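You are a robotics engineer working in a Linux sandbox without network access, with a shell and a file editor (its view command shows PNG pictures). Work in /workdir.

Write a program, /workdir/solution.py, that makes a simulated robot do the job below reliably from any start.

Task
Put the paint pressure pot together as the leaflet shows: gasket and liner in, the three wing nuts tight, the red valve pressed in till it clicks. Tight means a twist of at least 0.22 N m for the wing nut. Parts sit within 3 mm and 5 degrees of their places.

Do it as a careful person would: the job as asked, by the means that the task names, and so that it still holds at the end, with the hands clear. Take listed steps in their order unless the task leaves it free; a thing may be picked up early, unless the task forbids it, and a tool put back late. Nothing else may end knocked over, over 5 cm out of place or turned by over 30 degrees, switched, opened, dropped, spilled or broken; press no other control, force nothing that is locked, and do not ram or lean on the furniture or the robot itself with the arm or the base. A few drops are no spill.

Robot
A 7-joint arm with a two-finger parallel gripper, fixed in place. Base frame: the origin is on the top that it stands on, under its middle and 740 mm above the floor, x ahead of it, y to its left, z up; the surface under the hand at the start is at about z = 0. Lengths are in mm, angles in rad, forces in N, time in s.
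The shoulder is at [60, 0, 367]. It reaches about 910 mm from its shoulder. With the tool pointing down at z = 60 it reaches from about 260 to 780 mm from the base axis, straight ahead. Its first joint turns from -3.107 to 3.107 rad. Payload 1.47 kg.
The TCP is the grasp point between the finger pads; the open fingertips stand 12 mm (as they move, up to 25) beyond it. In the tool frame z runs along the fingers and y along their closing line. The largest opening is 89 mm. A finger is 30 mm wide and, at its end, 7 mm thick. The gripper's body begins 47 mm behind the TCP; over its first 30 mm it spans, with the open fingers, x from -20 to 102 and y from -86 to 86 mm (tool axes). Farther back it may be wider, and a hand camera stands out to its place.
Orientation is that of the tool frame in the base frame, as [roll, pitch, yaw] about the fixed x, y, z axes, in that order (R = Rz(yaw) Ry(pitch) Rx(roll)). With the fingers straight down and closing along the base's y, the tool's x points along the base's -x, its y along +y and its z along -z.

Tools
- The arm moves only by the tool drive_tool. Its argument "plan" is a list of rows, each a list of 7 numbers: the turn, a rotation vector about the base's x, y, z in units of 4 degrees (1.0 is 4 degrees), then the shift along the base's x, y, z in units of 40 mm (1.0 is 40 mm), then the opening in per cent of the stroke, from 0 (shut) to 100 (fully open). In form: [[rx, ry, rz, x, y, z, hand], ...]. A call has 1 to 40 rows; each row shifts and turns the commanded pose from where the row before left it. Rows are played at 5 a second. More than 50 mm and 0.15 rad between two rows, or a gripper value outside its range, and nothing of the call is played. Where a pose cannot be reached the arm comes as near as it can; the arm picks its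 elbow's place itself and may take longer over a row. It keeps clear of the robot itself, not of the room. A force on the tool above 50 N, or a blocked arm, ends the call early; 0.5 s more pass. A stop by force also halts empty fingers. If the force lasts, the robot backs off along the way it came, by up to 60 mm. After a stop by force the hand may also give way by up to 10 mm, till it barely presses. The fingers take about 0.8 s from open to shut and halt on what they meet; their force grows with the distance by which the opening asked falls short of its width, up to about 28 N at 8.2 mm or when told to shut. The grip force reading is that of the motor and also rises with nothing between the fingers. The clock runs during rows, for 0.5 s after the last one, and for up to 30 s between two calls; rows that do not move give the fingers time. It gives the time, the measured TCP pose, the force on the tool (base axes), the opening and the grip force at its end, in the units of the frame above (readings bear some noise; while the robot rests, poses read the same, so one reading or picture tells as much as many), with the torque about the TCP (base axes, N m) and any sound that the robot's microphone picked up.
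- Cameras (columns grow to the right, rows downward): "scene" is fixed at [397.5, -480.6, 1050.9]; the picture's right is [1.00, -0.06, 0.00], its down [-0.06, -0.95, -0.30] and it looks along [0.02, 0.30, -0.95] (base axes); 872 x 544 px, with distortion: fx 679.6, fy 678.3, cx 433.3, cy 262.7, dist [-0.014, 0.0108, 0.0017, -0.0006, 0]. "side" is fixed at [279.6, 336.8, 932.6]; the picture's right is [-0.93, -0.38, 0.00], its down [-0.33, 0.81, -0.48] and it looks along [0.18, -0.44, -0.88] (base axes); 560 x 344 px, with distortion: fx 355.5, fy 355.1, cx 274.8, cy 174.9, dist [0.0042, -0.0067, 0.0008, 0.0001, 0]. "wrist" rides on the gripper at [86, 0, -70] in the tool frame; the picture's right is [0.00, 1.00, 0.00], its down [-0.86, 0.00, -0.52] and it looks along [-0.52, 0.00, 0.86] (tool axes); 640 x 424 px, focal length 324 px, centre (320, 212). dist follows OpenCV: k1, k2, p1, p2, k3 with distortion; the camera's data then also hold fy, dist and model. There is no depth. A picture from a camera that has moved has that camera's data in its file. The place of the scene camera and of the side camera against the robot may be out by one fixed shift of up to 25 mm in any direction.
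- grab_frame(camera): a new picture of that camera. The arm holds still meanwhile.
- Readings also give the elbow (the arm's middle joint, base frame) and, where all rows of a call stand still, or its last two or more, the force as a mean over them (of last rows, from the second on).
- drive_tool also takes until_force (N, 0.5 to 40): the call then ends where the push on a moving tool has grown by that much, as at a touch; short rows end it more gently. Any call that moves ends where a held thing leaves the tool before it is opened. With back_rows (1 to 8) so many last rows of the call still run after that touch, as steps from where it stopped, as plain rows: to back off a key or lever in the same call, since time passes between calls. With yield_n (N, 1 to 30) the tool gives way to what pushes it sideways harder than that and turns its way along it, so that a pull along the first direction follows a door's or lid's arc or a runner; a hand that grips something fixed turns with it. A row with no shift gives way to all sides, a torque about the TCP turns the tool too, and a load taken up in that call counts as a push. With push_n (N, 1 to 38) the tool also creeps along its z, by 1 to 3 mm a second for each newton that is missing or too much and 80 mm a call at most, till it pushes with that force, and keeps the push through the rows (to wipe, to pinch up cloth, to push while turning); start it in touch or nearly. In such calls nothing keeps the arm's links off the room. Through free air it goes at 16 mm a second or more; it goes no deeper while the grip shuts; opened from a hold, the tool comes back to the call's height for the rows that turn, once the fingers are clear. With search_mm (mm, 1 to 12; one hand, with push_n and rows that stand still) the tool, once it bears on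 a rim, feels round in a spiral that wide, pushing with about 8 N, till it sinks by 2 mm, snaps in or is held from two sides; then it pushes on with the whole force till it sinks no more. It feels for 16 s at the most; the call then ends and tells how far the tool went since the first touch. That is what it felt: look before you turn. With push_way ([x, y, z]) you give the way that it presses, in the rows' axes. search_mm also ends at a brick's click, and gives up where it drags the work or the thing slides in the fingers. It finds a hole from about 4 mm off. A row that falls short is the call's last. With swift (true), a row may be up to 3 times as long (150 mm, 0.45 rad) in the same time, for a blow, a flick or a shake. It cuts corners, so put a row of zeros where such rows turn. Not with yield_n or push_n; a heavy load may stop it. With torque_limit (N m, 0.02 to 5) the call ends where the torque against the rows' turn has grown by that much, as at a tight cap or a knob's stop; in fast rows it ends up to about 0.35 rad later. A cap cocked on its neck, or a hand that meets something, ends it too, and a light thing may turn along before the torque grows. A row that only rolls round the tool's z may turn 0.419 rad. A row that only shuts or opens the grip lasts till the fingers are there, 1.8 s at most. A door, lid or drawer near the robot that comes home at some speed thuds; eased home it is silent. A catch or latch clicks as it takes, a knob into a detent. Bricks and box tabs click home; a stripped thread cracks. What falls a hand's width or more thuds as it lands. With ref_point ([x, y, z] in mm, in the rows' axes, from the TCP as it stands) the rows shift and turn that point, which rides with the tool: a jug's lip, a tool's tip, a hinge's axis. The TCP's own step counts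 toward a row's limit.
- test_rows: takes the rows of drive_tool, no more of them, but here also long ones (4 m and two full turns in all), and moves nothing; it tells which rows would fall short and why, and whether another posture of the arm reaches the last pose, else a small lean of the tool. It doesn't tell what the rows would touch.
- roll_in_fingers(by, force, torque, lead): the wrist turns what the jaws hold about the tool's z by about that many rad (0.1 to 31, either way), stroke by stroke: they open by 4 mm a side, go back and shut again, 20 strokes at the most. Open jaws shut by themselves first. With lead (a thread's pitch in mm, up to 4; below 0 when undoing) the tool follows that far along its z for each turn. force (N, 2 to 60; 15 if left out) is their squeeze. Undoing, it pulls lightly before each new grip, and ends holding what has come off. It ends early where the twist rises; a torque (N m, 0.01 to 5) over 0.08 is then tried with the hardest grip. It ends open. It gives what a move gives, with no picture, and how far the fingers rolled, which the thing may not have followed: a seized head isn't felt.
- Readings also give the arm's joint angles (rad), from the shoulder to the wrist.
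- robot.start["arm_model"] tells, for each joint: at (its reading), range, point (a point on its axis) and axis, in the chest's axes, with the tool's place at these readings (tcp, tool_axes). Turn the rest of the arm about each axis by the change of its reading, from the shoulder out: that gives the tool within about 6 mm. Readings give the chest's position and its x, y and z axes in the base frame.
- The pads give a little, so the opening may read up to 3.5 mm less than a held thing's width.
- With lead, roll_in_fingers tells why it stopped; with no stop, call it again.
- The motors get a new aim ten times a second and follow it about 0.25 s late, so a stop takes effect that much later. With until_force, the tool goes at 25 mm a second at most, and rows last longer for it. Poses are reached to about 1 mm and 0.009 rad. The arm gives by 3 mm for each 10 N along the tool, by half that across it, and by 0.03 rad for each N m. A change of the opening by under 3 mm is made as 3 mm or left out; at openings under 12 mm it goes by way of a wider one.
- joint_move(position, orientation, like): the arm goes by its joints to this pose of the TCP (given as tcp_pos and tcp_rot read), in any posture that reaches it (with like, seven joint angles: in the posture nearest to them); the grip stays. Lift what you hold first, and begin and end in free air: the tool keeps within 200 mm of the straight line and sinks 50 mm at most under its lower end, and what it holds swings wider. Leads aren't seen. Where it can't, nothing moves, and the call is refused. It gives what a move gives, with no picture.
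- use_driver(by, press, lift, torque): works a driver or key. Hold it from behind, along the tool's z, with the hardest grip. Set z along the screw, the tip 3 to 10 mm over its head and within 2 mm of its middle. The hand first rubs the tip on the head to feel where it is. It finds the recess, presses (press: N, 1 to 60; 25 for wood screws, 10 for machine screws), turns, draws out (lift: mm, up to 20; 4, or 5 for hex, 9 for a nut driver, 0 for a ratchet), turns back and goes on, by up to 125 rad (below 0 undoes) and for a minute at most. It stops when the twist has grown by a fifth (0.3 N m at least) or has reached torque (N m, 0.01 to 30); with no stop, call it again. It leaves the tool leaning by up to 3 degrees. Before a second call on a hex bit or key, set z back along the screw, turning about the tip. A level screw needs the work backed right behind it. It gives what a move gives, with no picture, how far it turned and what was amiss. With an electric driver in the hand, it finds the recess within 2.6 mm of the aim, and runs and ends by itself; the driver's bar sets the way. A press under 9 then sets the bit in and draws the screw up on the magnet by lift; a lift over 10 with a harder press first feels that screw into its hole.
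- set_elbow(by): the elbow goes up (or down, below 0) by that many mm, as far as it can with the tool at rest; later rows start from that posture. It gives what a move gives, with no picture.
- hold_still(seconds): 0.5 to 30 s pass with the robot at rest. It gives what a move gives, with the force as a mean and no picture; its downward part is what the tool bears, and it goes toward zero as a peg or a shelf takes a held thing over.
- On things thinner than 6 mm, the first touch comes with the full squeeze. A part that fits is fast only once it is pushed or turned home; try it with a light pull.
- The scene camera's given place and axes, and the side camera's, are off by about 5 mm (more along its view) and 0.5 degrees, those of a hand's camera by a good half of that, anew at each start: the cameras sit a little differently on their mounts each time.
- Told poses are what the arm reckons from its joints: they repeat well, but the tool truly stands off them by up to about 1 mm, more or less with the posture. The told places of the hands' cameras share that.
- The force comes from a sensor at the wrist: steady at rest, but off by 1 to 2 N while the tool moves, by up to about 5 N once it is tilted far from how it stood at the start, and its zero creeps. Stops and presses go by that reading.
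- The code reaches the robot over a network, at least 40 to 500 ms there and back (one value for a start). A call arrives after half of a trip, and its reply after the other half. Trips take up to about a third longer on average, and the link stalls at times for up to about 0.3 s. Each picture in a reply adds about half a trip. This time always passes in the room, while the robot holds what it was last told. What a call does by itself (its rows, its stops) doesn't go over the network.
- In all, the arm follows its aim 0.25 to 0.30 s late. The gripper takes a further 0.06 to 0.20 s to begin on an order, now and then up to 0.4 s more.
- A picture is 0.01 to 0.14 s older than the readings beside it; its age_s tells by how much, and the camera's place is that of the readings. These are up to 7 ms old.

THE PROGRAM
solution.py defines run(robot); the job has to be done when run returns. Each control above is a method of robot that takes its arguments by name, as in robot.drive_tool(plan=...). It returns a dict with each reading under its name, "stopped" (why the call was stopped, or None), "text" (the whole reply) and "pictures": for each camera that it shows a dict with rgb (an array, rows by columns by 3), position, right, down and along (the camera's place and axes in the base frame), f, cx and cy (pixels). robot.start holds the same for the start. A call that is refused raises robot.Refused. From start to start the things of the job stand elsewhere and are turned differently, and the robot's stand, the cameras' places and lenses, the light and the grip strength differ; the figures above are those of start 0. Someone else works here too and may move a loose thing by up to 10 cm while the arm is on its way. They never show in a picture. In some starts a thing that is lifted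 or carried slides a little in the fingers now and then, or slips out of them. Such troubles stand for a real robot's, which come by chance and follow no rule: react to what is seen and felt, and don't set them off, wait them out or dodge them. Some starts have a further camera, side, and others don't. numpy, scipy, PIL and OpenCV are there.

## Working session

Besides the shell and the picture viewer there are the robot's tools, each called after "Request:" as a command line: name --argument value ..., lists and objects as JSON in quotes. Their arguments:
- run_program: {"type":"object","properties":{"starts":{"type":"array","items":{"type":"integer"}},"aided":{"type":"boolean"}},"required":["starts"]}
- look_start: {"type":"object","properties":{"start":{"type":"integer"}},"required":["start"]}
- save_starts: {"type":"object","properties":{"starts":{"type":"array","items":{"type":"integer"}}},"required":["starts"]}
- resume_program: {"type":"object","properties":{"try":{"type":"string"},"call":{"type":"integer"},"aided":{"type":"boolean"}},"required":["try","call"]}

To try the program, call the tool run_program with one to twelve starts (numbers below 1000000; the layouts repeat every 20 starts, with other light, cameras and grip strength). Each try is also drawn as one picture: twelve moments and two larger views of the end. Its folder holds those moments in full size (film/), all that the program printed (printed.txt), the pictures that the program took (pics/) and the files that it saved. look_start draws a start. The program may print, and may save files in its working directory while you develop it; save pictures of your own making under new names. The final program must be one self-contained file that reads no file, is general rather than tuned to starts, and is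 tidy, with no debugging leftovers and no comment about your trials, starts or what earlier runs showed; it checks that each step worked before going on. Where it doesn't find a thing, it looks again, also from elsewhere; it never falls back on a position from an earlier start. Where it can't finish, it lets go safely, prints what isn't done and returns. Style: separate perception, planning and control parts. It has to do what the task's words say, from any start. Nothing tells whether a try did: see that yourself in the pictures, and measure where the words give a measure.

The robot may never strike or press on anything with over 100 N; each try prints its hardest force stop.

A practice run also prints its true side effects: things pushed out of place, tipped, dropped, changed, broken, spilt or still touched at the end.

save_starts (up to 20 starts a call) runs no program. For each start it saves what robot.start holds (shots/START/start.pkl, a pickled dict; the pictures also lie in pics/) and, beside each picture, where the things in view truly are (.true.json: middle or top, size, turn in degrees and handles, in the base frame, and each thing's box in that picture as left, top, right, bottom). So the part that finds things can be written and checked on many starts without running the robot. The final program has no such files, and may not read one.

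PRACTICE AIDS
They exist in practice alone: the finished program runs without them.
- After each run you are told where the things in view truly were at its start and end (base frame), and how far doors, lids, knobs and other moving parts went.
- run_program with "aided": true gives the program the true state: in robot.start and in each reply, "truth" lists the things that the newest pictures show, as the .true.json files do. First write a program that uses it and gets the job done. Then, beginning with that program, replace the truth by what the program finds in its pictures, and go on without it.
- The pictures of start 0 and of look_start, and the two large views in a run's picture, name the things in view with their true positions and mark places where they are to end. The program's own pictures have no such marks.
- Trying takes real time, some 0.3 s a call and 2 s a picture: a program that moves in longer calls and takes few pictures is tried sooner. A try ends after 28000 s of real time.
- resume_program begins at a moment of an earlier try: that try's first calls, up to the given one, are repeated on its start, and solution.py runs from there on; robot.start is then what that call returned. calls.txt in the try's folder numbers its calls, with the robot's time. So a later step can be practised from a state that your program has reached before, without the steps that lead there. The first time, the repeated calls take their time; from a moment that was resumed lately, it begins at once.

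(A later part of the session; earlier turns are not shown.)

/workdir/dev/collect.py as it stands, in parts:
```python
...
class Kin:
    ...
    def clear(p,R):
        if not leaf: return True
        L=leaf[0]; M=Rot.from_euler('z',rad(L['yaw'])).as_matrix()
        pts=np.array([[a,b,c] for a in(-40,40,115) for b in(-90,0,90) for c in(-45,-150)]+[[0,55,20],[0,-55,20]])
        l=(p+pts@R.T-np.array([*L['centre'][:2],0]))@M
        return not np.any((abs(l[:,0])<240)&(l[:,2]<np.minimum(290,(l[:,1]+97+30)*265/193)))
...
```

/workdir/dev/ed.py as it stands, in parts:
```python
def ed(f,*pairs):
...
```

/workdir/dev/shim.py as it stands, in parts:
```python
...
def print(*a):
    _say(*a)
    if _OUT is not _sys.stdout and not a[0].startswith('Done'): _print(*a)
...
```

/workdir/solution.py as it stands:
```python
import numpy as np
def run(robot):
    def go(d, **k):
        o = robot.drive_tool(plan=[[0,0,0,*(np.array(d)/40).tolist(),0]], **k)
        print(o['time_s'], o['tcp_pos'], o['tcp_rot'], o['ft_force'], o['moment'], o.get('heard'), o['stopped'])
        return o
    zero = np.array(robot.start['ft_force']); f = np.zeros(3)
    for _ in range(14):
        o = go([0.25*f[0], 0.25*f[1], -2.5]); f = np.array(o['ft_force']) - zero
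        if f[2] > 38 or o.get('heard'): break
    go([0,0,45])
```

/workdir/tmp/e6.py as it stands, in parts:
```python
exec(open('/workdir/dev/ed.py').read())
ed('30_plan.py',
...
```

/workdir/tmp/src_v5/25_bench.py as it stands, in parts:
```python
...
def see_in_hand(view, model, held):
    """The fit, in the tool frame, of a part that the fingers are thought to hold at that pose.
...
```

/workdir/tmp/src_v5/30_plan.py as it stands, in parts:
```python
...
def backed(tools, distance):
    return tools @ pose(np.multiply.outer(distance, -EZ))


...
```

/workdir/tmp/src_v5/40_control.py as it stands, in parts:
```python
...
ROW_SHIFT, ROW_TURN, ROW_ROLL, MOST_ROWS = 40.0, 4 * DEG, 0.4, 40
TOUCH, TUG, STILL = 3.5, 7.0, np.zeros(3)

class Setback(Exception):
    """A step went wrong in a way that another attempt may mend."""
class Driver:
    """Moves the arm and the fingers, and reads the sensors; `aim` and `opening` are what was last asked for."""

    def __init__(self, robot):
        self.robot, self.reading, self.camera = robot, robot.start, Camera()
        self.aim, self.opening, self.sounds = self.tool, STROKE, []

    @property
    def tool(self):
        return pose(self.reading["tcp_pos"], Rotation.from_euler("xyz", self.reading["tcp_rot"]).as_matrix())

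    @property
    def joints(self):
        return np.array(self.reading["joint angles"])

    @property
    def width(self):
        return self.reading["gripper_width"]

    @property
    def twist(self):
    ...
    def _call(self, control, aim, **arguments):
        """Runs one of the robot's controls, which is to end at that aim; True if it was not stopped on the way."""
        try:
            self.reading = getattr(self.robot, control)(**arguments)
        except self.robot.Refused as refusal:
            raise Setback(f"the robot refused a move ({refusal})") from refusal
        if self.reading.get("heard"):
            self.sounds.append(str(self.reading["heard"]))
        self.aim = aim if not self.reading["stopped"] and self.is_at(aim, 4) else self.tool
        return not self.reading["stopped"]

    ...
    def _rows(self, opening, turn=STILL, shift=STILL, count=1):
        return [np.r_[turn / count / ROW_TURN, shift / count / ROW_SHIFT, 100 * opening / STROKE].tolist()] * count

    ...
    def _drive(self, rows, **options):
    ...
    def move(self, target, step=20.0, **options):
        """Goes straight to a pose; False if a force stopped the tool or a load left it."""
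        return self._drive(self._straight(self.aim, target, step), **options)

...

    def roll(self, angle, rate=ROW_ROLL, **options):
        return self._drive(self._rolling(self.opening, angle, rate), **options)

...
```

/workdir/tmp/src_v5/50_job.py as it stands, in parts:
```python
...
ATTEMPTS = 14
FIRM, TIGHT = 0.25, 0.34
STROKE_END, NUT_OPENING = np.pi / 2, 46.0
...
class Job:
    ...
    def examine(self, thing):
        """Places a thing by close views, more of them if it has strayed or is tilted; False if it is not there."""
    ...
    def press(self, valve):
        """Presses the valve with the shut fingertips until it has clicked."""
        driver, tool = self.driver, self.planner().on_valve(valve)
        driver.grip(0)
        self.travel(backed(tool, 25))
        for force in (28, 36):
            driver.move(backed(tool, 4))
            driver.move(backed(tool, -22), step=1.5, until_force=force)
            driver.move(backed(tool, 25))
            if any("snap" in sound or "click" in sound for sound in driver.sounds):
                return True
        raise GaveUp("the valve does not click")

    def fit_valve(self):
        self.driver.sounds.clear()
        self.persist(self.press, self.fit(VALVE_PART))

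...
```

Request:
resume_program --try "028_start106" --call 447 --aided true

```text
start 106: the program ran to its end; ended at 1010 s after 8 calls; force stops 0; side effects: none; picture: runs/030_start106/film.png
truly, at the start (base frame, mm): blue pressure pot middle [424.0, -162.0, 68.0], turned -34.0 degrees; black gasket middle [223.0, 95.0, 20.0], turned -47.0 degrees; white liner cup middle [324.0, -41.0, 46.0], turned 120.0 degrees; pot lid middle [681.0, -276.0, 70.0], turned -51.0 degrees; red relief valve middle [769.0, -347.0, 20.0], turned -45.0 degrees; wing nut middle [606.0, -148.0, 12.0], turned 29.0 degrees; wing nut middle [591.0, -368.0, 20.0], turned 160.0 degrees; wing nut middle [628.0, -405.0, 20.0], turned 14.0 degrees; lid board middle [644.0, -306.0, 39.0], turned -51.0 degrees
truly, at the end (base frame, mm): blue pressure pot middle [425.0, -162.0, 68.0], turned -35.0 degrees; black gasket middle [424.0, -162.0, 94.0], turned 30.0 degrees; pot lid middle [430.0, -155.0, 89.0], turned -35.0 degrees; red relief valve middle [425.0, -163.0, 156.0], turned -111.0 degrees; wing nut middle [367.0, -158.0, 130.0], turned -69.0 degrees; wing nut middle [450.0, -214.0, 130.0], turned 114.0 degrees; wing nut middle [458.0, -114.0, 130.0], turned -37.0 degrees; lid board middle [644.0, -306.0, 39.0], turned -51.0 degrees; paint pot leaflet middle [701.0, 97.0, 133.0], turned -46.0 degrees; gasket board middle [256.0, 126.0, 9.0], turned -47.0 degrees
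1003.5 [426.0, -163.4, 202.7] [-3.14, 0.002, -0.522] [-0.1, 0.1, 0.0] [-0.05, 0.0, 0.0] None None
1004.4 [426.5, -163.6, 202.3] [-3.14, 0.0, -0.522] [-0.8, 0.4, 3.5] [-0.05, 0.01, -0.01] None None
1005.3 [426.6, -163.8, 202.0] [-3.14, 0.0, -0.522] [-2.3, 1.1, 9.9] [0.0, 0.14, -0.02] None None
1006.1 [426.8, -163.9, 202.0] [-3.14, 0.0, -0.522] [-4.0, 1.8, 14.2] [0.04, 0.21, -0.01] None None
1007.0 [426.7, -163.8, 201.9] [-3.14, -0.002, -0.522] [-4.5, 2.0, 19.7] [0.07, 0.29, -0.02] None None
1007.9 [426.6, -163.8, 201.7] [-3.14, -0.005, -0.522] [-4.3, 2.0, 22.6] [0.06, 0.29, -0.02] None None
1008.8 [426.3, -163.6, 200.6] [-3.138, -0.009, -0.522] [-4.2, 3.1, 25.2] [0.07, 0.28, -0.02] snap None
1009.6 [422.1, -161.8, 232.2] [-3.14, 0.0, -0.522] [0.2, 0.1, 0.4] [-0.08, 0.05, -0.02] None None
```

```bash
cd /workdir && sed -i 's/0.25\*f/0.55*f/g; s/-2.5\]/-2.0]/' solution.py
```

```text
(no output)
```

Request:
resume_program --try "028_start106" --call 447 --aided true

```text
start 106: the program ran to its end; ended at 1011 s after 10 calls; force stops 0; side effects: none; picture: runs/031_start106/film.png
truly, at the start (base frame, mm): blue pressure pot middle [424.0, -162.0, 68.0], turned -34.0 degrees; black gasket middle [223.0, 95.0, 20.0], turned -47.0 degrees; white liner cup middle [324.0, -41.0, 46.0], turned 120.0 degrees; pot lid middle [681.0, -276.0, 70.0], turned -51.0 degrees; red relief valve middle [769.0, -347.0, 20.0], turned -45.0 degrees; wing nut middle [606.0, -148.0, 12.0], turned 29.0 degrees; wing nut middle [591.0, -368.0, 20.0], turned 160.0 degrees; wing nut middle [628.0, -405.0, 20.0], turned 14.0 degrees; lid board middle [644.0, -306.0, 39.0], turned -51.0 degrees
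truly, at the end (base frame, mm): blue pressure pot middle [425.0, -162.0, 68.0], turned -35.0 degrees; black gasket middle [424.0, -162.0, 94.0], turned 30.0 degrees; pot lid middle [430.0, -155.0, 89.0], turned -35.0 degrees; red relief valve middle [424.0, -163.0, 156.0], turned -111.0 degrees; wing nut middle [367.0, -158.0, 130.0], turned -69.0 degrees; wing nut middle [450.0, -214.0, 130.0], turned 114.0 degrees; wing nut middle [458.0, -114.0, 130.0], turned -37.0 degrees; lid board middle [644.0, -306.0, 39.0], turned -51.0 degrees; gasket board middle [256.0, 126.0, 9.0], turned -47.0 degrees; paint pot leaflet middle [701.0, 97.0, 133.0], turned -46.0 degrees
1003.5 [425.9, -163.3, 202.9] [-3.14, 0.002, -0.522] [-0.1, 0.1, 0.1] [-0.05, 0.0, 0.0] None None
1004.4 [426.4, -163.7, 201.9] [-3.14, 0.0, -0.522] [-0.4, 0.2, 2.9] [-0.05, 0.02, 0.0] None None
1005.3 [426.4, -164.0, 201.8] [-3.14, 0.0, -0.522] [-1.0, 1.4, 6.2] [-0.01, 0.08, -0.01] None None
1006.1 [426.4, -163.9, 201.8] [-3.14, 0.0, -0.522] [-2.1, 1.3, 10.1] [0.0, 0.14, -0.01] None None
1007.0 [426.3, -163.7, 201.7] [-3.14, -0.003, -0.522] [-1.8, 0.9, 13.5] [0.0, 0.15, -0.01] None None
1007.9 [426.1, -163.6, 201.7] [-3.14, -0.008, -0.522] [-1.3, 0.9, 16.1] [-0.07, 0.14, -0.01] None None
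1008.8 [426.2, -163.6, 201.6] [-3.14, -0.008, -0.522] [-2.7, 1.5, 20.4] [-0.02, 0.22, -0.01] None None
1009.6 [426.0, -163.1, 201.7] [-3.14, -0.014, -0.522] [-1.8, 0.4, 22.8] [-0.06, 0.18, -0.02] None None
1010.5 [425.7, -163.5, 201.1] [-3.138, -0.014, -0.522] [-0.6, 0.3, 24.0] [0.02, 0.2, -0.01] snap None
1011.4 [419.2, -160.4, 231.7] [-3.14, 0.0, -0.522] [0.1, 0.2, 0.3] [-0.07, 0.03, -0.03] None None
```

```bash
cd /workdir && cat dev/ed.py && python - <<'EOF'
exec(open('dev/ed.py').read())
ed('src/40_control.py','''    @property
    def twist(self):''','''    @property
    def force(self):
        return np.array(self.reading["ft_force"])

    @property
    def twist(self):''',
'''        self.aim, self.opening, self.sounds = self.tool, STROKE, []''','''        self.aim, self.opening, self.clicked = self.tool, STROKE, False''',
'''        if self.reading.get("heard"):
            self.sounds.append(str(self.reading["heard"]))
''','''        self.clicked |= any(sound in str(self.reading.get("heard")) for sound in ("snap", "click"))
''',
'''    def roll(self, angle''','''    def press(self, force):
        """Bears straight down, easing off any sideways push, until it clicks or that force is met; then lets up."""
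        zero, shifts = self.force, [STILL]
        while not self.clicked and (self.force - zero)[2] < force and len(shifts) < 14:
            shifts.append((self.force - zero) * [SIDE_GIVE, SIDE_GIVE, 0] - 2.5 * EZ)
            self._drive(self._rows(self.opening, shift=shifts[-1]))
        self._drive(self._rows(self.opening, shift=-sum(shifts), count=3))

    def roll(self, angle''',
'''TOUCH, TUG, STILL = 3.5, 7.0, np.zeros(3)''','''TOUCH, TUG, SIDE_GIVE, STILL = 3.5, 7.0, 0.45, np.zeros(3)''')
ed('src/50_job.py',('''        for force in (28, 36):''','''        self.driver.sounds.clear()
'''),'''        driver.move(backed(tool, -4), step=4, until_force=TOUCH)
        driver.press(HARD_PUSH)
        driver.move(backed(tool, 25))
        if not driver.clicked:
            self.examine(valve)
            raise Setback("the valve does not click")
        return True

    def fit_valve(self):
        self.driver.clicked = False
''','FIRM, TIGHT = 0.25, 0.34','FIRM, TIGHT, HARD_PUSH = 0.25, 0.34, 36.0')
EOF
sed -n '/def press/,/def withdraw/p' src/50_job.py; grep -n sounds src/*.py dev/*.py
```

```text
def ed(f,*pairs):
    p='/workdir/src/'+f if '/' not in f else f; s=open(p).read()
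    for a,b in zip(pairs[::2],pairs[1::2]):
        if isinstance(a,tuple):
            i=s.index(a[0]); j=s.index(a[1],i+1) if a[1] else len(s); s=s[:i]+b+s[j:]
        else:
            assert s.count(a)==1,(s.count(a),a); s=s.replace(a,b)
    open(p,'w').write(s)
    def press(self, valve):
        """Presses the valve with the shut fingertips until it has clicked."""
        driver, tool = self.driver, self.planner().on_valve(valve)
        driver.grip(0)
        self.travel(backed(tool, 25))
        driver.move(backed(tool, -4), step=4, until_force=TOUCH)
        driver.press(HARD_PUSH)
        driver.move(backed(tool, 25))
        if not driver.clicked:
            self.examine(valve)
            raise Setback("the valve does not click")
        return True

    def fit_valve(self):
        self.driver.clicked = False
        self.driver.sounds.clear()
        self.persist(self.press, self.fit(VALVE_PART))

    def withdraw(self):
src/50_job.py:407:        self.driver.sounds.clear()
dev/exp_valve.py:16:            _say('EXP', r, radius, depth, np.array(hs), d.sounds)
```

```bash
cd /workdir && cat dev/brief.sh; sh dev/brief.sh 028_start115 200 | sed -n 1,75p; grep -h "REFUSED\|leant\|  !" runs/028_*/trace.txt | sed 's/^\[[^]]*\]//' | cut -c1-130 | sort | uniq -c | sort -rn | head -30
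```

```text
f=/workdir/runs/$1/trace.txt; [ -f $f ] || f=/workdir/runs/$1/printed.txt
grep -v -e 'stops so far' -e 'place_pot True' -e 'torque grew' -e '] take w' $f | sed -e 's/  */ /g' -e 's/ c[0-9]* w[0-9]*\]/]/' -e 's/wing nut/nut/' -e 's/ lift \[ 0. 0. [0-9.]*\]//' -e 's/ goal .*//' | cut -c1-${2:-150}
[31 50s] survey cam [-3. -2. -0.6] [-0.2 0.4 0.1]
 leaflet [553.4 284.3 -0. ] T0.0 Y-44 s0.90 
 lid board [ 572.6 -152.7 0. ] T0.0 Y-53 s0.93 
 gasket board [196.2 275.1 0. ] T0.0 Y-73 s0.80 
 pot [340.3 65.6 -0. ] T0.0 Y74 s0.84 
 gasket [153.3 262.6 17.8] T0.1 Y1 s0.86 
 liner [423.5 167.2 0.6] T0.2 Y-6 s0.92 
 lid [ 586.5 -111.4 78.2] T56.8 Y29 s0.72 
 valve [442. -7.4 0.5] T0.6 Y-0 s0.79 
 nut [533.2 55.2 1.7] T0.6 Y130 s0.79 
 nut [ 512.6 -197.6 9. ] T0.6 Y47 s0.78 
 nut [ 551.5 -250.3 9.7] T2.4 Y13 s0.72 
[31 50s] Done: finding the parts.
[37 74s] place 2v gasket [152.9 262.2 16.9] T0.0 Y-1 s0.83 | err [ 0.9 0.2 -0.5] T0 Y-74.0
[37 74s] to_seat w18 cost 0.62 lean 10/10 tipz -1.7
[47 93s] see_in_hand d [ 1.1 -0.4 -0.6] r [ 0.1 -0.2 -0.4] w16.7 gasket [340.8 67.2 152.3] T0.4 Y-45 s0.70 | err [-0.2 1.2 -0.1] T0 Y-118.0
[50 98s] see_in_hand d [-0.4 0.3 0. ] r [-0.2 0. -0.7] w16.7 gasket [340.2 66.3 113.9] T0.2 Y-45 s0.67 | err [0.2 1.3 0.5] T0 Y-118.0
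[52 101s] move False left [ 0.4 -0.1 11.4] F [0.0, -0.8, 0.6]
[59 110s] place 2v gasket [341. 65.1 92. ] T0.0 Y-46 s0.72 | err [ 1. 1.1 -0.4] T0 Y-119.0
[59 110s] Done: the gasket.
[63 117s] place 2v liner [423.3 167. 0. ] T0.0 Y-24 s0.91 | err [ 0.3 1. -0.3] T0 Y118.0
[63 117s] to_seat w58 cost 0.03 lean 0/0 tipz 73.0
[73 131s] see_in_hand d [-0.1 -0.7 6.1] r [-0.8 -0.1 -0.8] w57.2 liner [339.9 66. 147. ] T0.9 Y-75 s0.66 | err [ 0.4 -0.5 -0.3] T1 Y65.0
[75 134s] see_in_hand d [-0.3 -0.7 -0.1] r [ 1.3 -0.2 -3.5] w57.2 liner [340.1 67.8 153.2] T1.4 Y-72 s0.87 | err [ 1. 0.7 -0.1] T1 Y65.0
[78 138s] see_in_hand d [-0.5 -0.2 -0. ] r [-0. -0.1 1. ] w57.2 liner [340.2 66. 108.1] T0.1 Y-72 s0.86 | err [ 0.1 1. -0.2] T0 Y65.0
[80 147s] move False left [0.9 0.5 3.2] F [-0.5, -0.5, 0.9]
[87 155s] place 2v liner [340.9 66.1 17.8] T0.0 Y-80 s0.94 | err [-0.1 1.1 -0.5] T0 Y65.0
[87 155s] Done: the liner.
[91 162s] place 2v lid [ 586.2 -111.4 77. ] T57.0 Y30 s0.75 | err [ 0.9 0.7 -0.2] T57 Y29.0
[95 173s] place 4v lid [ 586.1 -111.4 77. ] T56.9 Y30 s0.76 | err [ 0.8 0.7 -0.2] T57 Y29.0
[95 173s] to_seat w26 cost 0.74 lean 29/30 tipz 31.9
[106 194s] see_in_hand d [ 1.5 -0.3 4.3] r [-1.3 -3.6 -1.8] w25.9 lid [339.5 65.9 212.2] T3.5 Y76 s0.74 | err [ 0.4 1.1 -0.3] T3 Y76.0
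[108 196s] see_in_hand d [-0.1 -0.4 0. ] r [ 0.1 -0.1 -0. ] w25.9 lid [336.7 65.6 217.1] T0.2 Y77 s0.73 | err [-0.1 0.9 -0.9] T0 Y77.0
[111 201s] see_in_hand d [0.1 0. 0.1] r [-0.1 0.1 -0. ] w25.9 lid [338.2 64.8 145. ] T0.1 Y75 s0.71 | err [ 0.5 1.4 -0. ] T0 Y75.0
[113 205s] move False left [-0.5 0.1 41.3] F [0.0, -0.4, -2.1]
[115 209s] move False left [ 0.9 0.5 39.8] F [0.8, -0.4, -1.7]
[117 213s] move False left [ 1.3 0.4 39.4] F [2.2, 0.2, 0.1]
[119 218s] move False left [ 1.6 -0. 38.6] F [1.5, 0.1, -2.1]
[121 222s] move False left [ 1.3 1. 33.5] F [1.9, 0.0, -2.4]
[125 227s] see_in_hand d [ 0.4 -0.5 -0.8] r [1.1 0.5 1.2] w25.9 lid [337.5 65.3 217.2] T0.7 Y74 s0.70 | err [-0. 1.1 -0.9] T1 Y74.0
[128 233s] see_in_hand d [-0.3 0.3 -0. ] r [-0. 0. 0.] w25.9 lid [338.2 64.4 144.8] T0.2 Y76 s0.74 | err [ 0.5 0.8 -0.2] T0 Y76.0
[130 237s] move False left [ 0.4 0.6 41.2] F [0.8, -0.5, -1.3]
[132 241s] move False left [ 0.6 0.3 40.4] F [0.5, -0.4, -1.5]
[134 245s] move False left [ 1.3 0.3 39.5] F [1.9, 1.7, -0.5]
[136 250s] move False left [-1.2 -0.1 35.7] F [1.8, 2.2, -2.0]
[138 254s] move False left [-0.4 -0.3 30.7] F [0.8, 0.3, -2.0]
[139 259s] Trying again: the lid does not go in.
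[143 265s] see_in_hand d [ 3.9 0.3 -1.5] r [0.8 6.4 1.9] w25.9 lid [ 407.7 -413.8 87.3] T62.2 Y77 s0.67 | err [ 0.1 1.2 -0.8] T62 Y77.0
[145 271s] move False left [ 0.4 -0.7 9.4] F [0.0, -0.3, -1.8]
[155 284s] place 2v lid [ 409.9 -419.5 39.8] T55.4 Y67 s0.80 | err [0.2 1. 0.5] T55 Y67.0
[159 296s] place 4v lid [ 409.8 -419.4 39.9] T55.5 Y67 s0.79 | err [0.1 1. 0.7] T55 Y67.0
[159 296s] to_seat w26 cost 0.79 lean 36/20 tipz 29.9
[172 320s] see_in_hand d [2.6 0.4 0.9] r [-0.2 2.2 1. ] w25.9 lid [337. 67.1 217.1] T2.3 Y-45 s0.80 | err [ 0. 0.5 -0.8] T3 Y-45.0
[175 326s] see_in_hand d [ 0.4 0.1 -0.2] r [-0.1 0. -0.1] w25.9 lid [340.4 64.9 145.8] T0.1 Y-46 s0.79 | err [ 0.6 0.9 -0.2] T0 Y-46.0
[177 332s] move False left [-0.4 0.2 3. ] F [-0.2, -0.3, -1.8]
[184 341s] place 2v lid [340.8 65.2 96.5] T0.0 Y-46 s0.82 | err [-0. 1.1 -0.5] T0 Y-46.0
[184 341s] Done: the lid.
[189 348s] place 2v nut [532.6 55.4 0. ] T0.0 Y130 s0.80 | err [ 0.6 0.4 -0.4] T0 Y-50.0
[189 348s] to_seat w18 cost 0.23 lean 10/10 tipz 2.6
[199 365s] see_in_hand d [0.2 0. 1.2] r [0.1 1.5 2.8] w16.7 nut [285.2 81. 149.6] T1.8 Y161 s0.47 | err [-0.1 0.1 -0.8] T1 Y-23.0
[201 370s] move False left [0.6 0. 9.6] F [-0.2, -0.4, 0.7]
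[203 374s] move False left [-0.2 -0.8 1.6] F [-0.2, -0.5, 0.4]
[210 383s] place 2v nut [284.2 81.8 125.4] T0.0 Y158 s0.79 | err [ 0.2 0.8 -1. ] T0 Y-22.0
[214 388s] place 2v nut [284.3 81.8 125.7] T0.0 Y157 s0.80 | err [ 0.3 0.8 -0.7] T0 Y-22.0
[235 465s] place 2v nut [284.2 82.2 119.3] T0.0 Y-159 s0.71 | err [ 0.2 1.2 -0.1] T0 Y-159.0
[240 476s] place 2v nut [ 511.9 -197.8 8. ] T0.0 Y47 s0.81 | err [-0.1 1.2 -0.4] T0 Y47.0
[240 476s] to_seat w18 cost 0.19 lean 0/0 tipz 2.5
[250 491s] see_in_hand d [ 0.6 -0. 1.1] r [ 0.5 -1.2 -1.5] w16.7 nut [355.6 9.1 149.8] T1.4 Y31 s0.41 | err [ 0.9 0.1 -0.6] T0 Y36.0
[252 497s] move False left [ 0.8 -0.6 2.1] F [0.5, -0.5, 0.4]
[259 505s] place 2v nut [353.4 9.9 125.7] T0.0 Y36 s0.79 | err [ 0.4 0.9 -0.7] T0 Y36.0
[263 512s] place 2v nut [353.1 9.9 125.4] T0.0 Y36 s0.78 | err [ 0.1 0.9 -1. ] T0 Y36.0
[283 584s] place 2v nut [353.9 9.7 119.6] T0.0 Y160 s0.71 | err [0.9 0.7 0.2] T0 Y-19.0
[288 595s] place 2v nut [ 551.7 -250.6 8. ] T0.0 Y11 s0.83 | err [ 0.7 1.4 -0.4] T0 Y12.0
[288 595s] to_seat w18 cost 0.19 lean 0/0 tipz 2.5
[298 610s] see_in_hand d [ 0.3 -0.5 1.8] r [-0.4 -0.6 -4.6] w16.7 nut [382.3 106.9 148.8] T0.6 Y48 s0.69 | err [ 0.4 1. -0.6] T0 Y48.0
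     11    ! drive_tool ['heard: snap']
      3    ! joint_move ['heard: thud', 'stopped: the held thing left the tool; the commanded pose is now the measured one']
      1  REFUSED joint_move it found no way there; nothing moved
```

```bash
cd /workdir && sed -i '/self.driver.sounds.clear()/d' src/50_job.py && grep -n "" runs/028_start115/trace.txt | sed -n 30,75p | cut -c1-200; python dev/v.py 028_start115 106 111 128; cat src/25_bench.py
```

```text
30:[73 131s c36 w350] see_in_hand d [-0.1 -0.7  6.1] r [-0.8 -0.1 -0.8] w57.2 liner [339.9  66.  147. ] T0.9 Y-75 s0.66 | err [ 0.4 -0.5 -0.3] T1 Y65.0
31:[73 131s c36 w350] place_pot True 1v pot [340.1  65.4  -0. ] T0.0 Y74 s0.84 | err [ 0.1  0.4 -0. ] T0 Y-46.0
32:[75 134s c37 w356] see_in_hand d [-0.3 -0.7 -0.1] r [ 1.3 -0.2 -3.5] w57.2 liner [340.1  67.8 153.2] T1.4 Y-72 s0.87 | err [ 1.   0.7 -0.1] T1 Y65.0
33:[75 134s c37 w356] place_pot True 1v pot [340.1  65.7  -0. ] T0.0 Y74 s0.84 | err [ 0.1  0.7 -0. ] T0 Y-46.0
34:[78 138s c37 w368] see_in_hand d [-0.5 -0.2 -0. ] r [-0.  -0.1  1. ] w57.2 liner [340.2  66.  108.1] T0.1 Y-72 s0.86 | err [ 0.1  1.  -0.2] T0 Y65.0
35:[78 138s c38 w368] place_pot True 1v pot [340.3  65.8  -0. ] T0.0 Y74 s0.84 | err [ 0.3  0.8 -0. ] T0 Y-46.0
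36:[80 147s c38 w384] move False left [0.9 0.5 3.2] F [-0.5, -0.5, 0.9]
37:[87 155s c39 w402] place_pot True 2v pot [340.   65.5  -0. ] T0.0 Y74 s0.84 | err [-0.   0.5 -0. ] T0 Y-46.0
38:[87 155s c39 w402] place 2v liner [340.9  66.1  17.8] T0.0 Y-80 s0.94 | err [-0.1  1.1 -0.5] T0 Y65.0
39:[87 155s c39 w402] Done: the liner.
40:[91 162s c41 w417] place 2v lid [ 586.2 -111.4   77. ] T57.0 Y30 s0.75 | err [ 0.9  0.7 -0.2] T57 Y29.0
41:[95 173s c43 w438] place 4v lid [ 586.1 -111.4   77. ] T56.9 Y30 s0.76 | err [ 0.8  0.7 -0.2] T57 Y29.0
42:[95 173s c44 w439] to_seat w26 cost 0.74 lean 29/30 tipz 31.9 lift [ 0.  0. 78.] goal [340.   65.5  97. ]
43:[102 190s c44 w463] take w 25.9 f 28.2
44:[105 194s c45 w477] place_pot True 1v pot [339.   65.1  -0.1] T0.0 Y75 s0.84 | err [-1.   0.1 -0.1] T0 Y-46.0
45:[106 194s c46 w482] see_in_hand d [ 1.5 -0.3  4.3] r [-1.3 -3.6 -1.8] w25.9 lid [339.5  65.9 212.2] T3.5 Y76 s0.74 | err [ 0.4  1.1 -0.3] T3 Y76.0
46:[106 194s c46 w482] place_pot True 1v pot [337.2  64.6  -0.1] T0.0 Y77 s0.84 | err [-2.8 -0.4 -0.1] T0 Y-46.0
47:[108 196s c46 w488] see_in_hand d [-0.1 -0.4  0. ] r [ 0.1 -0.1 -0. ] w25.9 lid [336.7  65.6 217.1] T0.2 Y77 s0.73 | err [-0.1  0.9 -0.9] T0 Y77.0
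48:[108 196s c46 w488] place_pot True 1v pot [338.4  64.6  -0.1] T0.0 Y75 s0.84 | err [-1.6 -0.4 -0.1] T0 Y-46.0
49:[111 201s c47 w502] see_in_hand d [0.1 0.  0.1] r [-0.1  0.1 -0. ] w25.9 lid [338.2  64.8 145. ] T0.1 Y75 s0.71 | err [ 0.5  1.4 -0. ] T0 Y75.0
50:[111 201s c47 w502] place_pot True 1v pot [337.6  64.6  -0.1] T0.0 Y76 s0.84 | err [-2.4 -0.4 -0.1] T0 Y-46.0
51:[113 205s c47 w510] move False left [-0.5  0.1 41.3] F [0.0, -0.4, -2.1]
52:[115 209s c47 w521] move False left [ 0.9  0.5 39.8] F [0.8, -0.4, -1.7]
53:[117 213s c47 w534] move False left [ 1.3  0.4 39.4] F [2.2, 0.2, 0.1]
54:[119 218s c47 w546] move False left [ 1.6 -0.  38.6] F [1.5, 0.1, -2.1]
55:[121 222s c47 w559] move False left [ 1.3  1.  33.5] F [1.9, 0.0, -2.4]
56:[124 227s c48 w574] place_pot True 1v pot [338.   64.6  -0.1] T0.0 Y76 s0.84 | err [-2.  -0.4 -0.1] T0 Y-46.0
57:[125 227s c48 w578] see_in_hand d [ 0.4 -0.5 -0.8] r [1.1 0.5 1.2] w25.9 lid [337.5  65.3 217.2] T0.7 Y74 s0.70 | err [-0.   1.1 -0.9] T1 Y74.0
58:[125 227s c48 w578] place_pot True 1v pot [338.   64.6  -0.1] T0.0 Y76 s0.84 | err [-2.  -0.4 -0.1] T0 Y-46.0
59:[128 233s c49 w590] see_in_hand d [-0.3  0.3 -0. ] r [-0.  0.  0.] w25.9 lid [338.2  64.4 144.8] T0.2 Y76 s0.74 | err [ 0.5  0.8 -0.2] T0 Y76.0
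60:[128 233s c49 w590] place_pot True 1v pot [337.4  64.1  -0.1] T0.0 Y76 s0.84 | err [-2.6 -0.9 -0.1] T0 Y-46.0
61:[130 237s c49 w597] move False left [ 0.4  0.6 41.2] F [0.8, -0.5, -1.3]
62:[132 241s c49 w610] move False left [ 0.6  0.3 40.4] F [0.5, -0.4, -1.5]
63:[134 245s c49 w621] move False left [ 1.3  0.3 39.5] F [1.9, 1.7, -0.5]
64:[136 250s c49 w633] move False left [-1.2 -0.1 35.7] F [1.8, 2.2, -2.0]
65:[138 254s c49 w646] move False left [-0.4 -0.3 30.7] F [0.8, 0.3, -2.0]
66:[139 259s c49 w654] Trying again: the lid does not go in.
67:[143 265s c51 w671] see_in_hand d [ 3.9  0.3 -1.5] r [0.8 6.4 1.9] w25.9 lid [ 407.7 -413.8   87.3] T62.2 Y77 s0.67 | err [ 0.1  1.2 -0.8] T62 Y77.0
68:[145 271s c51 w682] move False left [ 0.4 -0.7  9.4] F [0.0, -0.3, -1.8]
69:[155 284s c56 w709] place 2v lid [ 409.9 -419.5   39.8] T55.4 Y67 s0.80 | err [0.2 1.  0.5] T55 Y67.0
70:[159 296s c57 w727] place 4v lid [ 409.8 -419.4   39.9] T55.5 Y67 s0.79 | err [0.1 1.  0.7] T55 Y67.0
71:[159 296s c59 w728] to_seat w26 cost 0.79 lean 36/20 tipz 29.9 lift [ 0.  0. 42.] goal [337.4  64.1  96.9]
72:[167 314s c60 w755] take w 25.9 f 28.1
73:[171 320s c61 w770] place_pot True 1v pot [340.4  65.5  -0.1] T0.0 Y74 s0.84 | err [ 0.4  0.5 -0.1] T0 Y-46.0
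74:[172 320s c61 w773] see_in_hand d [2.6 0.4 0.9] r [-0.2  2.2  1. ] w25.9 lid [337.   67.1 217.1] T2.3 Y-45 s0.80 | err [ 0.   0.5 -0.8] T3 Y-45.0
75:[172 320s c61 w773] place_pot True 1v pot [340.6  65.5  -0.1] T0.0 Y75 s0.84 | err [ 0.6  0.5 -0.1] T0 Y-46.0


def aligned(frame, other, period):
    """A frame turned about its own z, by whole periods or (period 0) freely, to come nearest to another."""
    r = frame[:3, :3].T @ other[:3, :3]
    twist = np.arctan2(r[1, 0] - r[0, 1], r[0, 0] + r[1, 1])
    return frame @ spin(twist - wrap(twist, period) if period else twist)


def see_in_hand(view, model, held):
    """The fit, in the tool frame, of a part that the fingers are thought to hold at that pose.

    One picture tells little about the distance, so a slide downward is taken to be likelier than any other shift.
    """
    finder, expected, closing = Finder([view], []), view.tool @ held, view.tool[:3, 1]
    down = unit(closing * closing[2] - EZ)
    axes = np.array([np.cross(closing, down), closing, down])
    slack, sags = (BY_ITS_WALL, range(-21, 22, 7)) if model is GASKET else (IN_FINGERS, [0])

    def likelihood(fit):
        slide = np.clip((fit.middle - apply(expected, model.middle)) @ down, 0, 10)
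        stray = mismatch(model, fit.pose, shifted(expected, slide * down))
        return fit.support - (0.7 * stray + 0.1 * slide) / model.radius

    fits = [finder.refine(model, shifted(expected, slide * down), 1.5, slack, axes) for slide in np.arange(0, 10, 1.5)]
    if max(map(likelihood, fits)) < SURE:
        pads, turns = EZ * (fingertip(view.opening) - 10), grid(sags, range(-30, 31, 5), [0]) * DEG
        starts = view.tool @ [turned(held, rot(turn), pads) for turn in turns]
        shifts = grid(np.arange(-10, 11), [0], np.arange(-6, 13, 3)) @ axes
        evidence = finder.evidence(model, starts, shifts, 1.5)
        for column in {len(starts) // 2, *np.argsort(-evidence.max(0))[:4]}:
            start = shifted(starts[column], shifts[evidence[:, column].argmax()])
            fits.append(finder.refine(model, start, 2.5, slack, axes))
    fit = finder.refine(model, max(fits, key=likelihood).pose, 1, slack, axes)
    return Thing(model, inverse(view.tool) @ fit.pose, fit.support)


class Bench:
    """What is known of the bench: its bare mat, the fixtures, the pot, the parts on it and the loose ones."""

    def __init__(self):
        self.mat, self.pot = None, None
        self.fixtures, self.fitted, self.loose = [Thing(ROBOT_FOOT, pose(), 1)], [], []

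    def things(self, *left_out):
        everything = (*self.fixtures, self.pot, *self.fitted, *self.loose)
        return [thing for thing in everything if thing and thing.support > POSSIBLE and thing not in left_out]

    def forget(self, thing):
        self.loose = [other for other in self.loose if other is not thing]

    def put_last(self, thing):
        self.loose.sort(key=lambda other: other is thing)

    def map_mat(self, views):
        """Notes the places where most views that show them show bare mat."""
        places = grid(*(np.arange(low, high, MAT_CELL) for low, high in BENCH), [0])
        votes = np.zeros(len(places))
        for view in views:
            pixels, depth = view.project(places)
            seen = view.unhidden(view.cover([]), pixels, depth)
            x, y = np.rint(pixels[seen]).astype(int).T
            votes[seen] += cv2.blur(view.colours[..., MAT].astype(np.float32), (7, 7))[y, x] - 0.5
        bare = (votes > 0).reshape(len(np.unique(places[:, 0])), -1)
        self.mat = places[ndimage.binary_opening(bare, np.ones((5, 5))).ravel()]

    def seek(self, model, views, region=BENCH, wanted=1, left_out=()):
        """Fits of a model in a region of the bench, the best first: upright if that will do, else at any tilt."""
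        finder = Finder(views, self.things(*left_out))
        if not len(model.tilts):
            return finder.find(model, region, peaks=3)
        fits = []
        for tilts in ([0], [0, *model.tilts]):
            if sum(fit.support > SURE for fit in fits) < wanted:
                fits = distinct(fits + finder.find(model, region, LOW_LIFTS, tilts, 12 if model is NUT else 4, wanted))
        return fits

    def note_loose(self, model, views, wanted=1):
        fits = self.seek(model, views, wanted=wanted)
        self.loose += [fit for fit in fits[:wanted + 1] if fit.support > FAINT]

    def strays(self, model, views, point, left_out=()):
        """Fits of a part that has fallen or rolled away from a point, be it onto the pot; the best first."""
        finder, top = Finder(views, self.things(*left_out)), around(self.pot.middle, STUD_CIRCLE + 5)
        fits = self.seek(model, views, around(point, STRAY), left_out=left_out)
        for tilts in ([0], model.tilts) if norm((point - self.pot.middle)[:2]) < POT.radius else ():
            if not any(fit.support > SURE for fit in fits):
                fits += finder.find(model, top, HIGH_LIFTS, tilts)
        return [fit for fit in distinct(fits) if fit.support > POSSIBLE]

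    def note_at_pot(self, model, views):
        self.loose += self.strays(model, views, self.pot.middle)[:2]

    def let_fall(self, thing):
        """Takes a thing to have dropped straight down onto whatever is under it."""
        others, thing.support = self.things(thing), FAINT
        while thing.hull[:, 2].min() > 0 and all(other.distance(thing.hull).min() > -1 for other in others):
            thing.pose = shifted(thing.pose, -2 * EZ)

    def calibrate(self, views):
        """Fits the pot and the camera's error together."""
        finder = Finder(views, [])
        for reach in (8, 3):
            self.pot = finder.refine(POT, self.pot.pose, reach, LEVEL, calibrate=True)

    def _fit_pot(self, views, frame):
        """A fit of the pot that starts from this pose, with all that is on it taken along."""
        moved = [Thing(thing.model, frame @ inverse(self.pot.pose) @ thing.pose) for thing in self.fitted]
        return Finder(views, self.things(self.pot, *self.fitted) + moved).refine(POT, frame, 3, LEVEL)

    def _turn_pot(self, views, fit):
        """A fit at the same place, with the pot and all that is on it turned as the views show them."""
        finder, pot = Finder(views, self.things(self.pot, *self.fitted)), self.pot
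        frames = pose(fit.pose[:3, 3], pot.pose[:3, :3]) @ [spin(angle * DEG) for angle in np.arange(-60, 60, 1.5)]
        evidence = sum(finder.evidence(thing.model, frames @ inverse(pot.pose) @ thing.pose, np.zeros((1, 3)), 2)
                       for thing in (pot, *self.fitted) if thing.model.period)
        return self._fit_pot(views, frames[evidence.argmax()])

    def place_pot(self, views, search=False):
        """Follows the pot, with all that is on it, in new views; False if they do not show it."""
        pot, fit = self.pot, self._fit_pot(views, self.pot.pose)
        if search and fit.support < CERTAIN:
            found = self.seek(POT, views, around(fit.middle, 2 * STRAY), left_out=(pot, *self.fitted))
            fit = best_of([fit, *(self._turn_pot(views, other) for other in found[:1])])
            fit = best_of([fit, self._turn_pot(views, fit)])
        if fit.support > (POSSIBLE if search else LIKELY):
            motion, pot.pose = fit.pose @ inverse(pot.pose), fit.pose
            for thing in self.fitted:
                thing.pose = motion @ thing.pose
        return fit.support > LIKELY

    def place(self, thing, views):
        """Fits a part, and the things beside it, to close views; it is sought farther off if it has gone."""
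        for other in self.fixtures[1:] + self.loose:
            if other is not thing and other.distance(thing.middle[None])[0] < thing.model.radius + 40:
                slack = FREE if len(other.model.tilts) else LEVEL
                fit = Finder(views, self.things(other)).refine(other.model, other.pose, 3, slack)
                if fit.support > LIKELY or other in self.loose:
                    other.pose, other.support = fit.pose, fit.support
        model, finder = thing.model, Finder(views, self.things(thing))
        lifts = thing.hull[:, 2].min() + np.array([-6, 0, 6])
        fit = finder.refine(model, thing.pose, 3)
        for tilts in ([0], [0, *model.tilts]):
            if fit.support < CERTAIN:
                fit = best_of([fit, *finder.find(model, around(thing.middle, 1), lifts, tilts)])
        if fit.support < SURE:
            fit = best_of([fit, *self.strays(model, views, thing.middle, (thing,))])
        fit = finder.polish(fit)
        thing.pose, thing.support = self.grounded(fit), fit.support
        self.loose = [other for other in self.loose
                      if other is thing or other.support > LIKELY or norm(other.middle - thing.middle) > model.radius]

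    def grounded(self, fit):
        """The pose of a fit, raised if it seems to be sunk into the mat or the top of a board."""
        low = fit.hull[fit.hull[:, 2].argmin()]
        boards = any(thing.distance(np.array([[*low[:2], BOARD_TOP / 2]]))[0] < -2 for thing in self.fixtures)
        sunk = BOARD_TOP * (boards and low[2] > BOARD_TOP / 2) - low[2]
        return shifted(fit.pose, EZ * np.clip(sunk, 0, 3))

    def still_there(self, thing, view):
        fit = Finder([view], self.things(thing)).refine(thing.model, thing.pose, 1.5, LEVEL)
        return fit.support > POSSIBLE and norm(fit.middle - thing.middle) < 2
```

View /workdir/tmp/a.jpg

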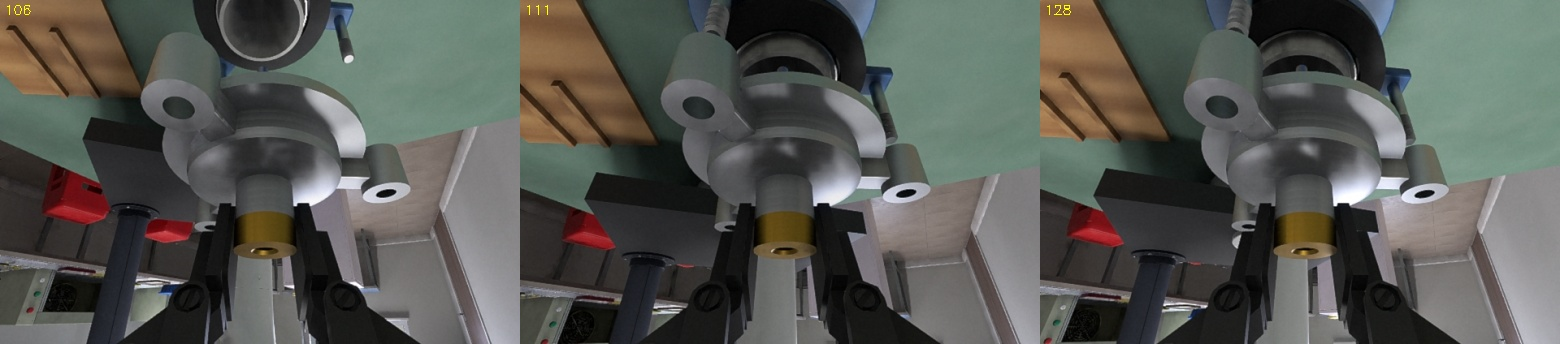

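```bash
cd /workdir && cat > dev/potstat.py <<'EOF'
import re,glob,sys,numpy as np,collections
def vec(s): return np.array([float(x) for x in s.split()])
st=collections.defaultdict(list)
for f in sorted(glob.glob('/workdir/runs/0*/trace.txt')):
    if f.split('/')[-2][:3] < sys.argv[1]: continue
    multi=hand=pot=None
    for l in open(f):
        m=re.search(r'(place_pot True (\d)v pot|see_in_hand.* w[\d.]+ ([a-z ]+?)) \[([^\]]*)\] T\S+ Y(\S+) s(\S+) \| err \[([^\]]*)\] T\S+ Y(\S+)',l)
        if m:
            e=vec(m[7])[:2]
            if m[2]=='1': pot=e; dy=(float(m[5])-float(m[8])+60)%120-60
            elif m[2]: multi=e
            else: hand=(m[3],e)
        elif 'move False' in l and hand and pot is not None and multi is not None:
            st[hand[0]].append((np.hypot(*(hand[1]-pot)),np.hypot(*(hand[1]-multi)),abs(dy),float(re.search(r'left \[([^\]]*)\]',l)[1].split()[2]),f.split('/')[-2],l.split()[0])); hand=pot=None
for k,v in st.items():
    a=np.array([x[:4] for x in v]); print(k,len(v),'median',np.median(a,0).round(1),'p90',np.percentile(a,90,0).round(1),'max',a.max(0).round(1))
    for x in v:
        if x[0]>1.7 or x[2]>1: print('    ',np.round(x[:4],1),*x[4:])
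EOF
python dev/potstat.py 020; sed -n '/def refine/,/def polish/p' src/20_see.py; grep -n "^LEVEL\|LEVEL,\|IN_FINGERS" src/20_see.py
```

```text
liner 51 median [0.7 0.7 0.  9.2] p90 [ 1.1  1.3  0.  12.7] max [ 4.1  4.7  1.  80.7]
     [ 4.1  4.7  0.  38.6] 028_start106 [76
     [ 3.6  3.6  0.  80.7] 028_start108 [172
     [ 3.7  3.8  0.  80.7] 028_start108 [189
lid 53 median [0.5 0.6 0.  3.2] p90 [1.  0.9 1.  3.7] max [ 3.5  1.5  2.  41.3]
     [ 3.4  1.   2.  41.3] 028_start115 [113
     [ 3.5  0.6  2.  41.2] 028_start115 [130
wing nut 146 median [0.9 0.8 0.  3.3] p90 [ 1.5  1.4  1.  12.4] max [ 5.7  5.8  8.  26. ]
     [2.  2.1 0.  3.9] 021_start56 [288
     [ 5.7  5.8  0.  18. ] 025_start63 [139
     [ 3.7  4.   0.  16.9] 025_start63 [153
     [ 0.8  1.4  8.  25.5] 025_start63 [204
     [ 1.3  1.7  7.  25.1] 025_start63 [228
     [ 1.   0.7  6.  22.2] 025_start63 [267
     [ 0.7  0.7  7.  22.9] 025_start63 [331
     [ 0.8  1.2  7.  23.2] 025_start63 [351
     [ 1.9  1.2  1.  10.8] 025_start73 [202
     [1.8 1.8 0.  2.8] 026_start63 [185
     [1.8 1.6 1.  8.4] 026_start77 [137
     [1.8 2.1 0.  0.5] 027_start77 [132
     [2.6 1.7 1.  3.4] 028_start100 [305
     [1.7 1.8 0.  1.8] 028_start112 [285
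     [1.8 0.7 1.  9.6] 028_start115 [201
     [1.7 1.1 0.  2.9] 028_start116 [131
valve 191 median [ 0.7  0.7  0.  10. ] p90 [ 1.2  1.2  1.  12. ] max [ 2.5  2.3  1.  14.7]
     [2.5 2.3 0.  6.2] 022_start46 [110
    def refine(self, model, start, reach, slack=FREE, axes=(EX, EY, EZ), calibrate=False):
        """Draws the model's edges onto the pictures' from up to `reach` mm off.

        `slack` is how far the pose may shift along the axes and turn about them. With `calibrate`, the camera's
        error is fitted too.
        """
        frame, views = start, self._showing(model, apply(start, model.middle))
        spreads, axes = np.r_[slack, np.repeat([4, 0.008], 3) * (1 if calibrate else 1e-5)], np.kron(np.eye(4), axes)
        stiffness = axes.T @ np.diag(4 / spreads ** 2) @ axes
        for turn, share in enumerate((1, 1, 0.7, 0.5, 0.3, 0.15, 0, 0)):
            if turn % 3 == 0:
                samples = [self._edges(model, frame, view, cover) for view, cover in views]
            rows = [self._equations(model, frame, view, index, share * reach)
                    for (view, _), index in zip(views, samples) if len(index)]
            if not rows:
                return Thing(model, start)
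            rows, camera, middle = np.vstack(rows), views[0][0].camera, apply(frame, model.middle)
            jacobian, (offsets, weights, scales), change = rows[:, :12], rows[:, 12:].T, np.zeros(12)
            strayed = np.r_[middle - apply(start, model.middle), rotvec(frame[:3, :3] @ start[:3, :3].T),
                            calibrate * camera.error[:3, 3], calibrate * rotvec(camera.error[:3, :3])]
            for _ in range(4):
                weighted = jacobian.T * weights / (1 + ((offsets - jacobian @ change) / scales) ** 2)
                change = np.linalg.solve(weighted @ jacobian + stiffness, weighted @ offsets - stiffness @ strayed)
            frame = shifted(turned(frame, rot(change[3:6]), middle), change[:3])
            if calibrate:
                camera.error = camera.error @ pose(change[6:9], rot(change[9:]))
        return Thing(model, frame, self.support(model, frame))

    @staticmethod
    def _equations(model, frame, view, index, reach):
        """Per edge sample: its motion across the edge with the pose and with the camera, offset, weight, scale."""
        points = apply(frame, model.points[index])
        pixels, depth = view.project(points)
        normals = view.normals(points, model.tangents[index] @ frame[:3, :3].T)
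        reach = np.clip(np.rint(reach * view.focal / depth.mean()), 2, 16)
        offsets, weights = view.nearest_edges(pixels, normals, reach)
        local = apply(inverse(view.frame), points)
        pull = np.c_[normals, -np.sum(normals * local[:, :2], 1) / depth] * (view.focal / depth)[:, None]
        shift = pull @ view.frame[:3, :3].T
        return np.c_[shift, np.cross(points - apply(frame, model.middle), shift), -pull, -np.cross(local, pull),
                     offsets, weights, np.full(len(index), reach / 4)]

    def _colour_peaks(self, model, region, height, count):
        """The places in a region (x and y ranges) where the views agree on a patch of the model's colour."""
        axes = [np.arange(low, high, model.patch / 4) for low, high in region]
        places = grid(*axes, [height])
        total, weight = np.zeros(len(places)), np.full(len(places), 0.5)
        for view, cover in self.views:
            pixels, depth = view.project(places)
            seen = np.flatnonzero(np.all((pixels > 0) & (pixels < view.size), 1))
            free, shares = cover > view.depths_of_level(height), []
            sums = cv2.integral(np.dstack([view.colours[..., model.colour] & free, free]).astype(np.uint8))
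            for scale in (1.1, 2.4):
                half = (scale * model.patch * view.focal / depth[seen])[:, None]
                (x0, y0), (x1, y1) = (np.clip(pixels[seen] + 1 + d, 0, view.size).astype(int).T for d in (-half, half))
                shares.append((sums[y1, x1] - sums[y0, x1] - sums[y1, x0] + sums[y0, x0]) / (2 * half) ** 2)
            (inner, open_inner), (outer, open_outer) = shares[0].T, shares[1].T
            excess = inner / (open_inner + 0.05) - 1.5 * outer / (open_outer + 0.05)
            total[seen] += open_inner * np.sqrt(np.maximum(excess, 0))
            weight[seen] += open_inner
        merit = (total / weight).reshape(len(axes[0]), -1)
        peaks = np.flatnonzero((merit == ndimage.maximum_filter(merit, 9)) & (merit > 0.08))
        return places[peaks[np.argsort(-merit.ravel()[peaks])][:count]] * [1, 1, 0]

    def evidence(self, model, frames, shifts, tolerance):
        """How strongly the views speak for each of the poses (columns) under each of the shifts (rows)."""
        total, middles = np.zeros((len(shifts), len(frames))), frames[:, :3] @ np.r_[model.middle, 1]
        middle, axes = middles.mean(0), frames[:, :3, :3].transpose(0, 2, 1)
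        for view, cover in self._showing(model, middle):
            directions = np.rint(4 * unit(np.einsum("nij,nj->ni", axes, view.eye - middles))).astype(int)
            samples = np.array([model.template(tuple(d)) for d in directions.tolist()])
            points = samples[..., :3] @ axes + frames[:, None, :3, 3]
            planes = direction_planes(view.normals(points, samples[..., 3:6] @ axes))
            planes[:, EDGE_SAMPLES:] = DIRECTIONS + samples[:, EDGE_SAMPLES:, 6]
            pixel, depth = view.project(middle)
            pixels = np.clip(np.rint(view.project(points)[0]), -200, view.size + 200).astype(int)
            moves = np.clip(np.rint(view.project(middle + shifts)[0] - pixel), -200, 200).astype(int)
            low, high = pixels.min((0, 1)) + moves.min(0), pixels.max((0, 1)) + moves.max(0) + 1
            (x0, y0), (x1, y1) = np.clip(low, 0, view.size), np.clip(high, 0, view.size)
            if x0 == x1 or y0 == y1:
                continue
            worth = 100 * np.clip(1 - np.arange(256) / 4 / min(1.5 + tolerance * view.focal / depth, 24), 0, 1) - 25
            table = np.zeros((*(high - low)[::-1], view.misfit.shape[2]), np.int8)
            table[y0 - low[1]:y1 - low[1], x0 - low[0]:x1 - low[0]] = (
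                cv2.LUT(view.misfit[y0:y1, x0:x1], worth.astype(np.int8)) * (cover[y0:y1, x0:x1, None] > depth))
            strides = np.array([1, table.shape[1]]) * table.shape[2]
            index = (pixels - low) @ strides + planes
            for row, move in zip(total, moves @ strides):
                found = table.take(index + move)
                row += found[:, :-RIM_SAMPLES].sum(1, dtype=np.int16) - found[:, -RIM_SAMPLES:].sum(1, dtype=np.int16)
        return total

    def _guesses(self, model, frames, span, lifts, count):
        """The best few unlike poses among these, each tried at the lifts and shifted sideways by up to `span`."""
        aside = np.linspace(-span, span, 13)
        frames, shifts = shifted(frames, EZ * np.mean(lifts)), grid(aside, aside, lifts - np.mean(lifts))
        evidence, guesses = self.evidence(model, frames, shifts, span / 4), []
        evidence = np.c_[evidence.max(0), shifts[evidence.argmax(0)]]
        frames[:, :3, 3] += evidence[:, 1:]
        while len(frames) and len(guesses) < count:
            best = evidence[:, 0].argmax()
            guesses.append((evidence[best, 0], frames[best]))
            unlike = mismatch(model, frames, frames[best]) > 0.35 * model.radius
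            frames, evidence = frames[unlike], evidence[unlike]
        return guesses

    def find(self, model, region, lifts=(0,), tilts=(0,), peaks=0, wanted=1):
        """Distinct fits of the model in a region, the best first; its lowest point is at about one of the lifts.

        It is sought at so many patches of its colour, or with no number given, all over the region.
        """
        resting = np.array([model.resting(r) for r in model.rotations(tilts, (10 if len(tilts) == 1 else 17) * DEG)])
        if peaks:
            height = np.median(lifts) + np.median(resting[:, 2] @ np.r_[model.patch_middle, 1])
            regions = [around(peak, 0.5 * model.radius) for peak in self._colour_peaks(model, region, height, peaks)]
        else:
            regions = [region]
        tile, guesses = min(model.radius, 160), []
        for area in regions:
            places = grid(*(low + (high - low) * fractions(high - low, tile) for low, high in area), [0])
            local = [guess for place in places
                     for guess in self._guesses(model, pose(place) @ resting, 0.6 * tile, lifts, 6)]
            local.sort(key=lambda guess: -guess[0])
            guesses += [(evidence * 0.9 ** rank, frame) for rank, (evidence, frame) in enumerate(local)]
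        fits, slack = [], FREE if len(model.tilts) else LEVEL
        for _, guess in sorted(guesses, key=lambda guess: -guess[0])[:8 * wanted]:
            middle, sure = apply(guess, model.middle), [fit for fit in fits if fit.support > SURE]
            if len(sure) < wanted and all(norm(middle - fit.middle) > model.radius for fit in sure):
                nearby = pose(middle * [1, 1, 0]) @ resting
                nearby = nearby[turn_between(model, nearby, guess) < 22 * DEG]
                (_, guess), = self._guesses(model, nearby, 0.25 * tile, lifts, 1)
                fit = self.refine(model, guess, tile / 7, slack)
                fits += [] if self._clashes(fit) else [fit]
        return distinct(fits)

    def polish(self, fit):
11:LEVEL = (30, 30, 0.05, 1e-4, 1e-4, 0.5)
13:IN_FINGERS = (0.5, 0.3, 0.7, 0.03, 0.1, 0.1)
```

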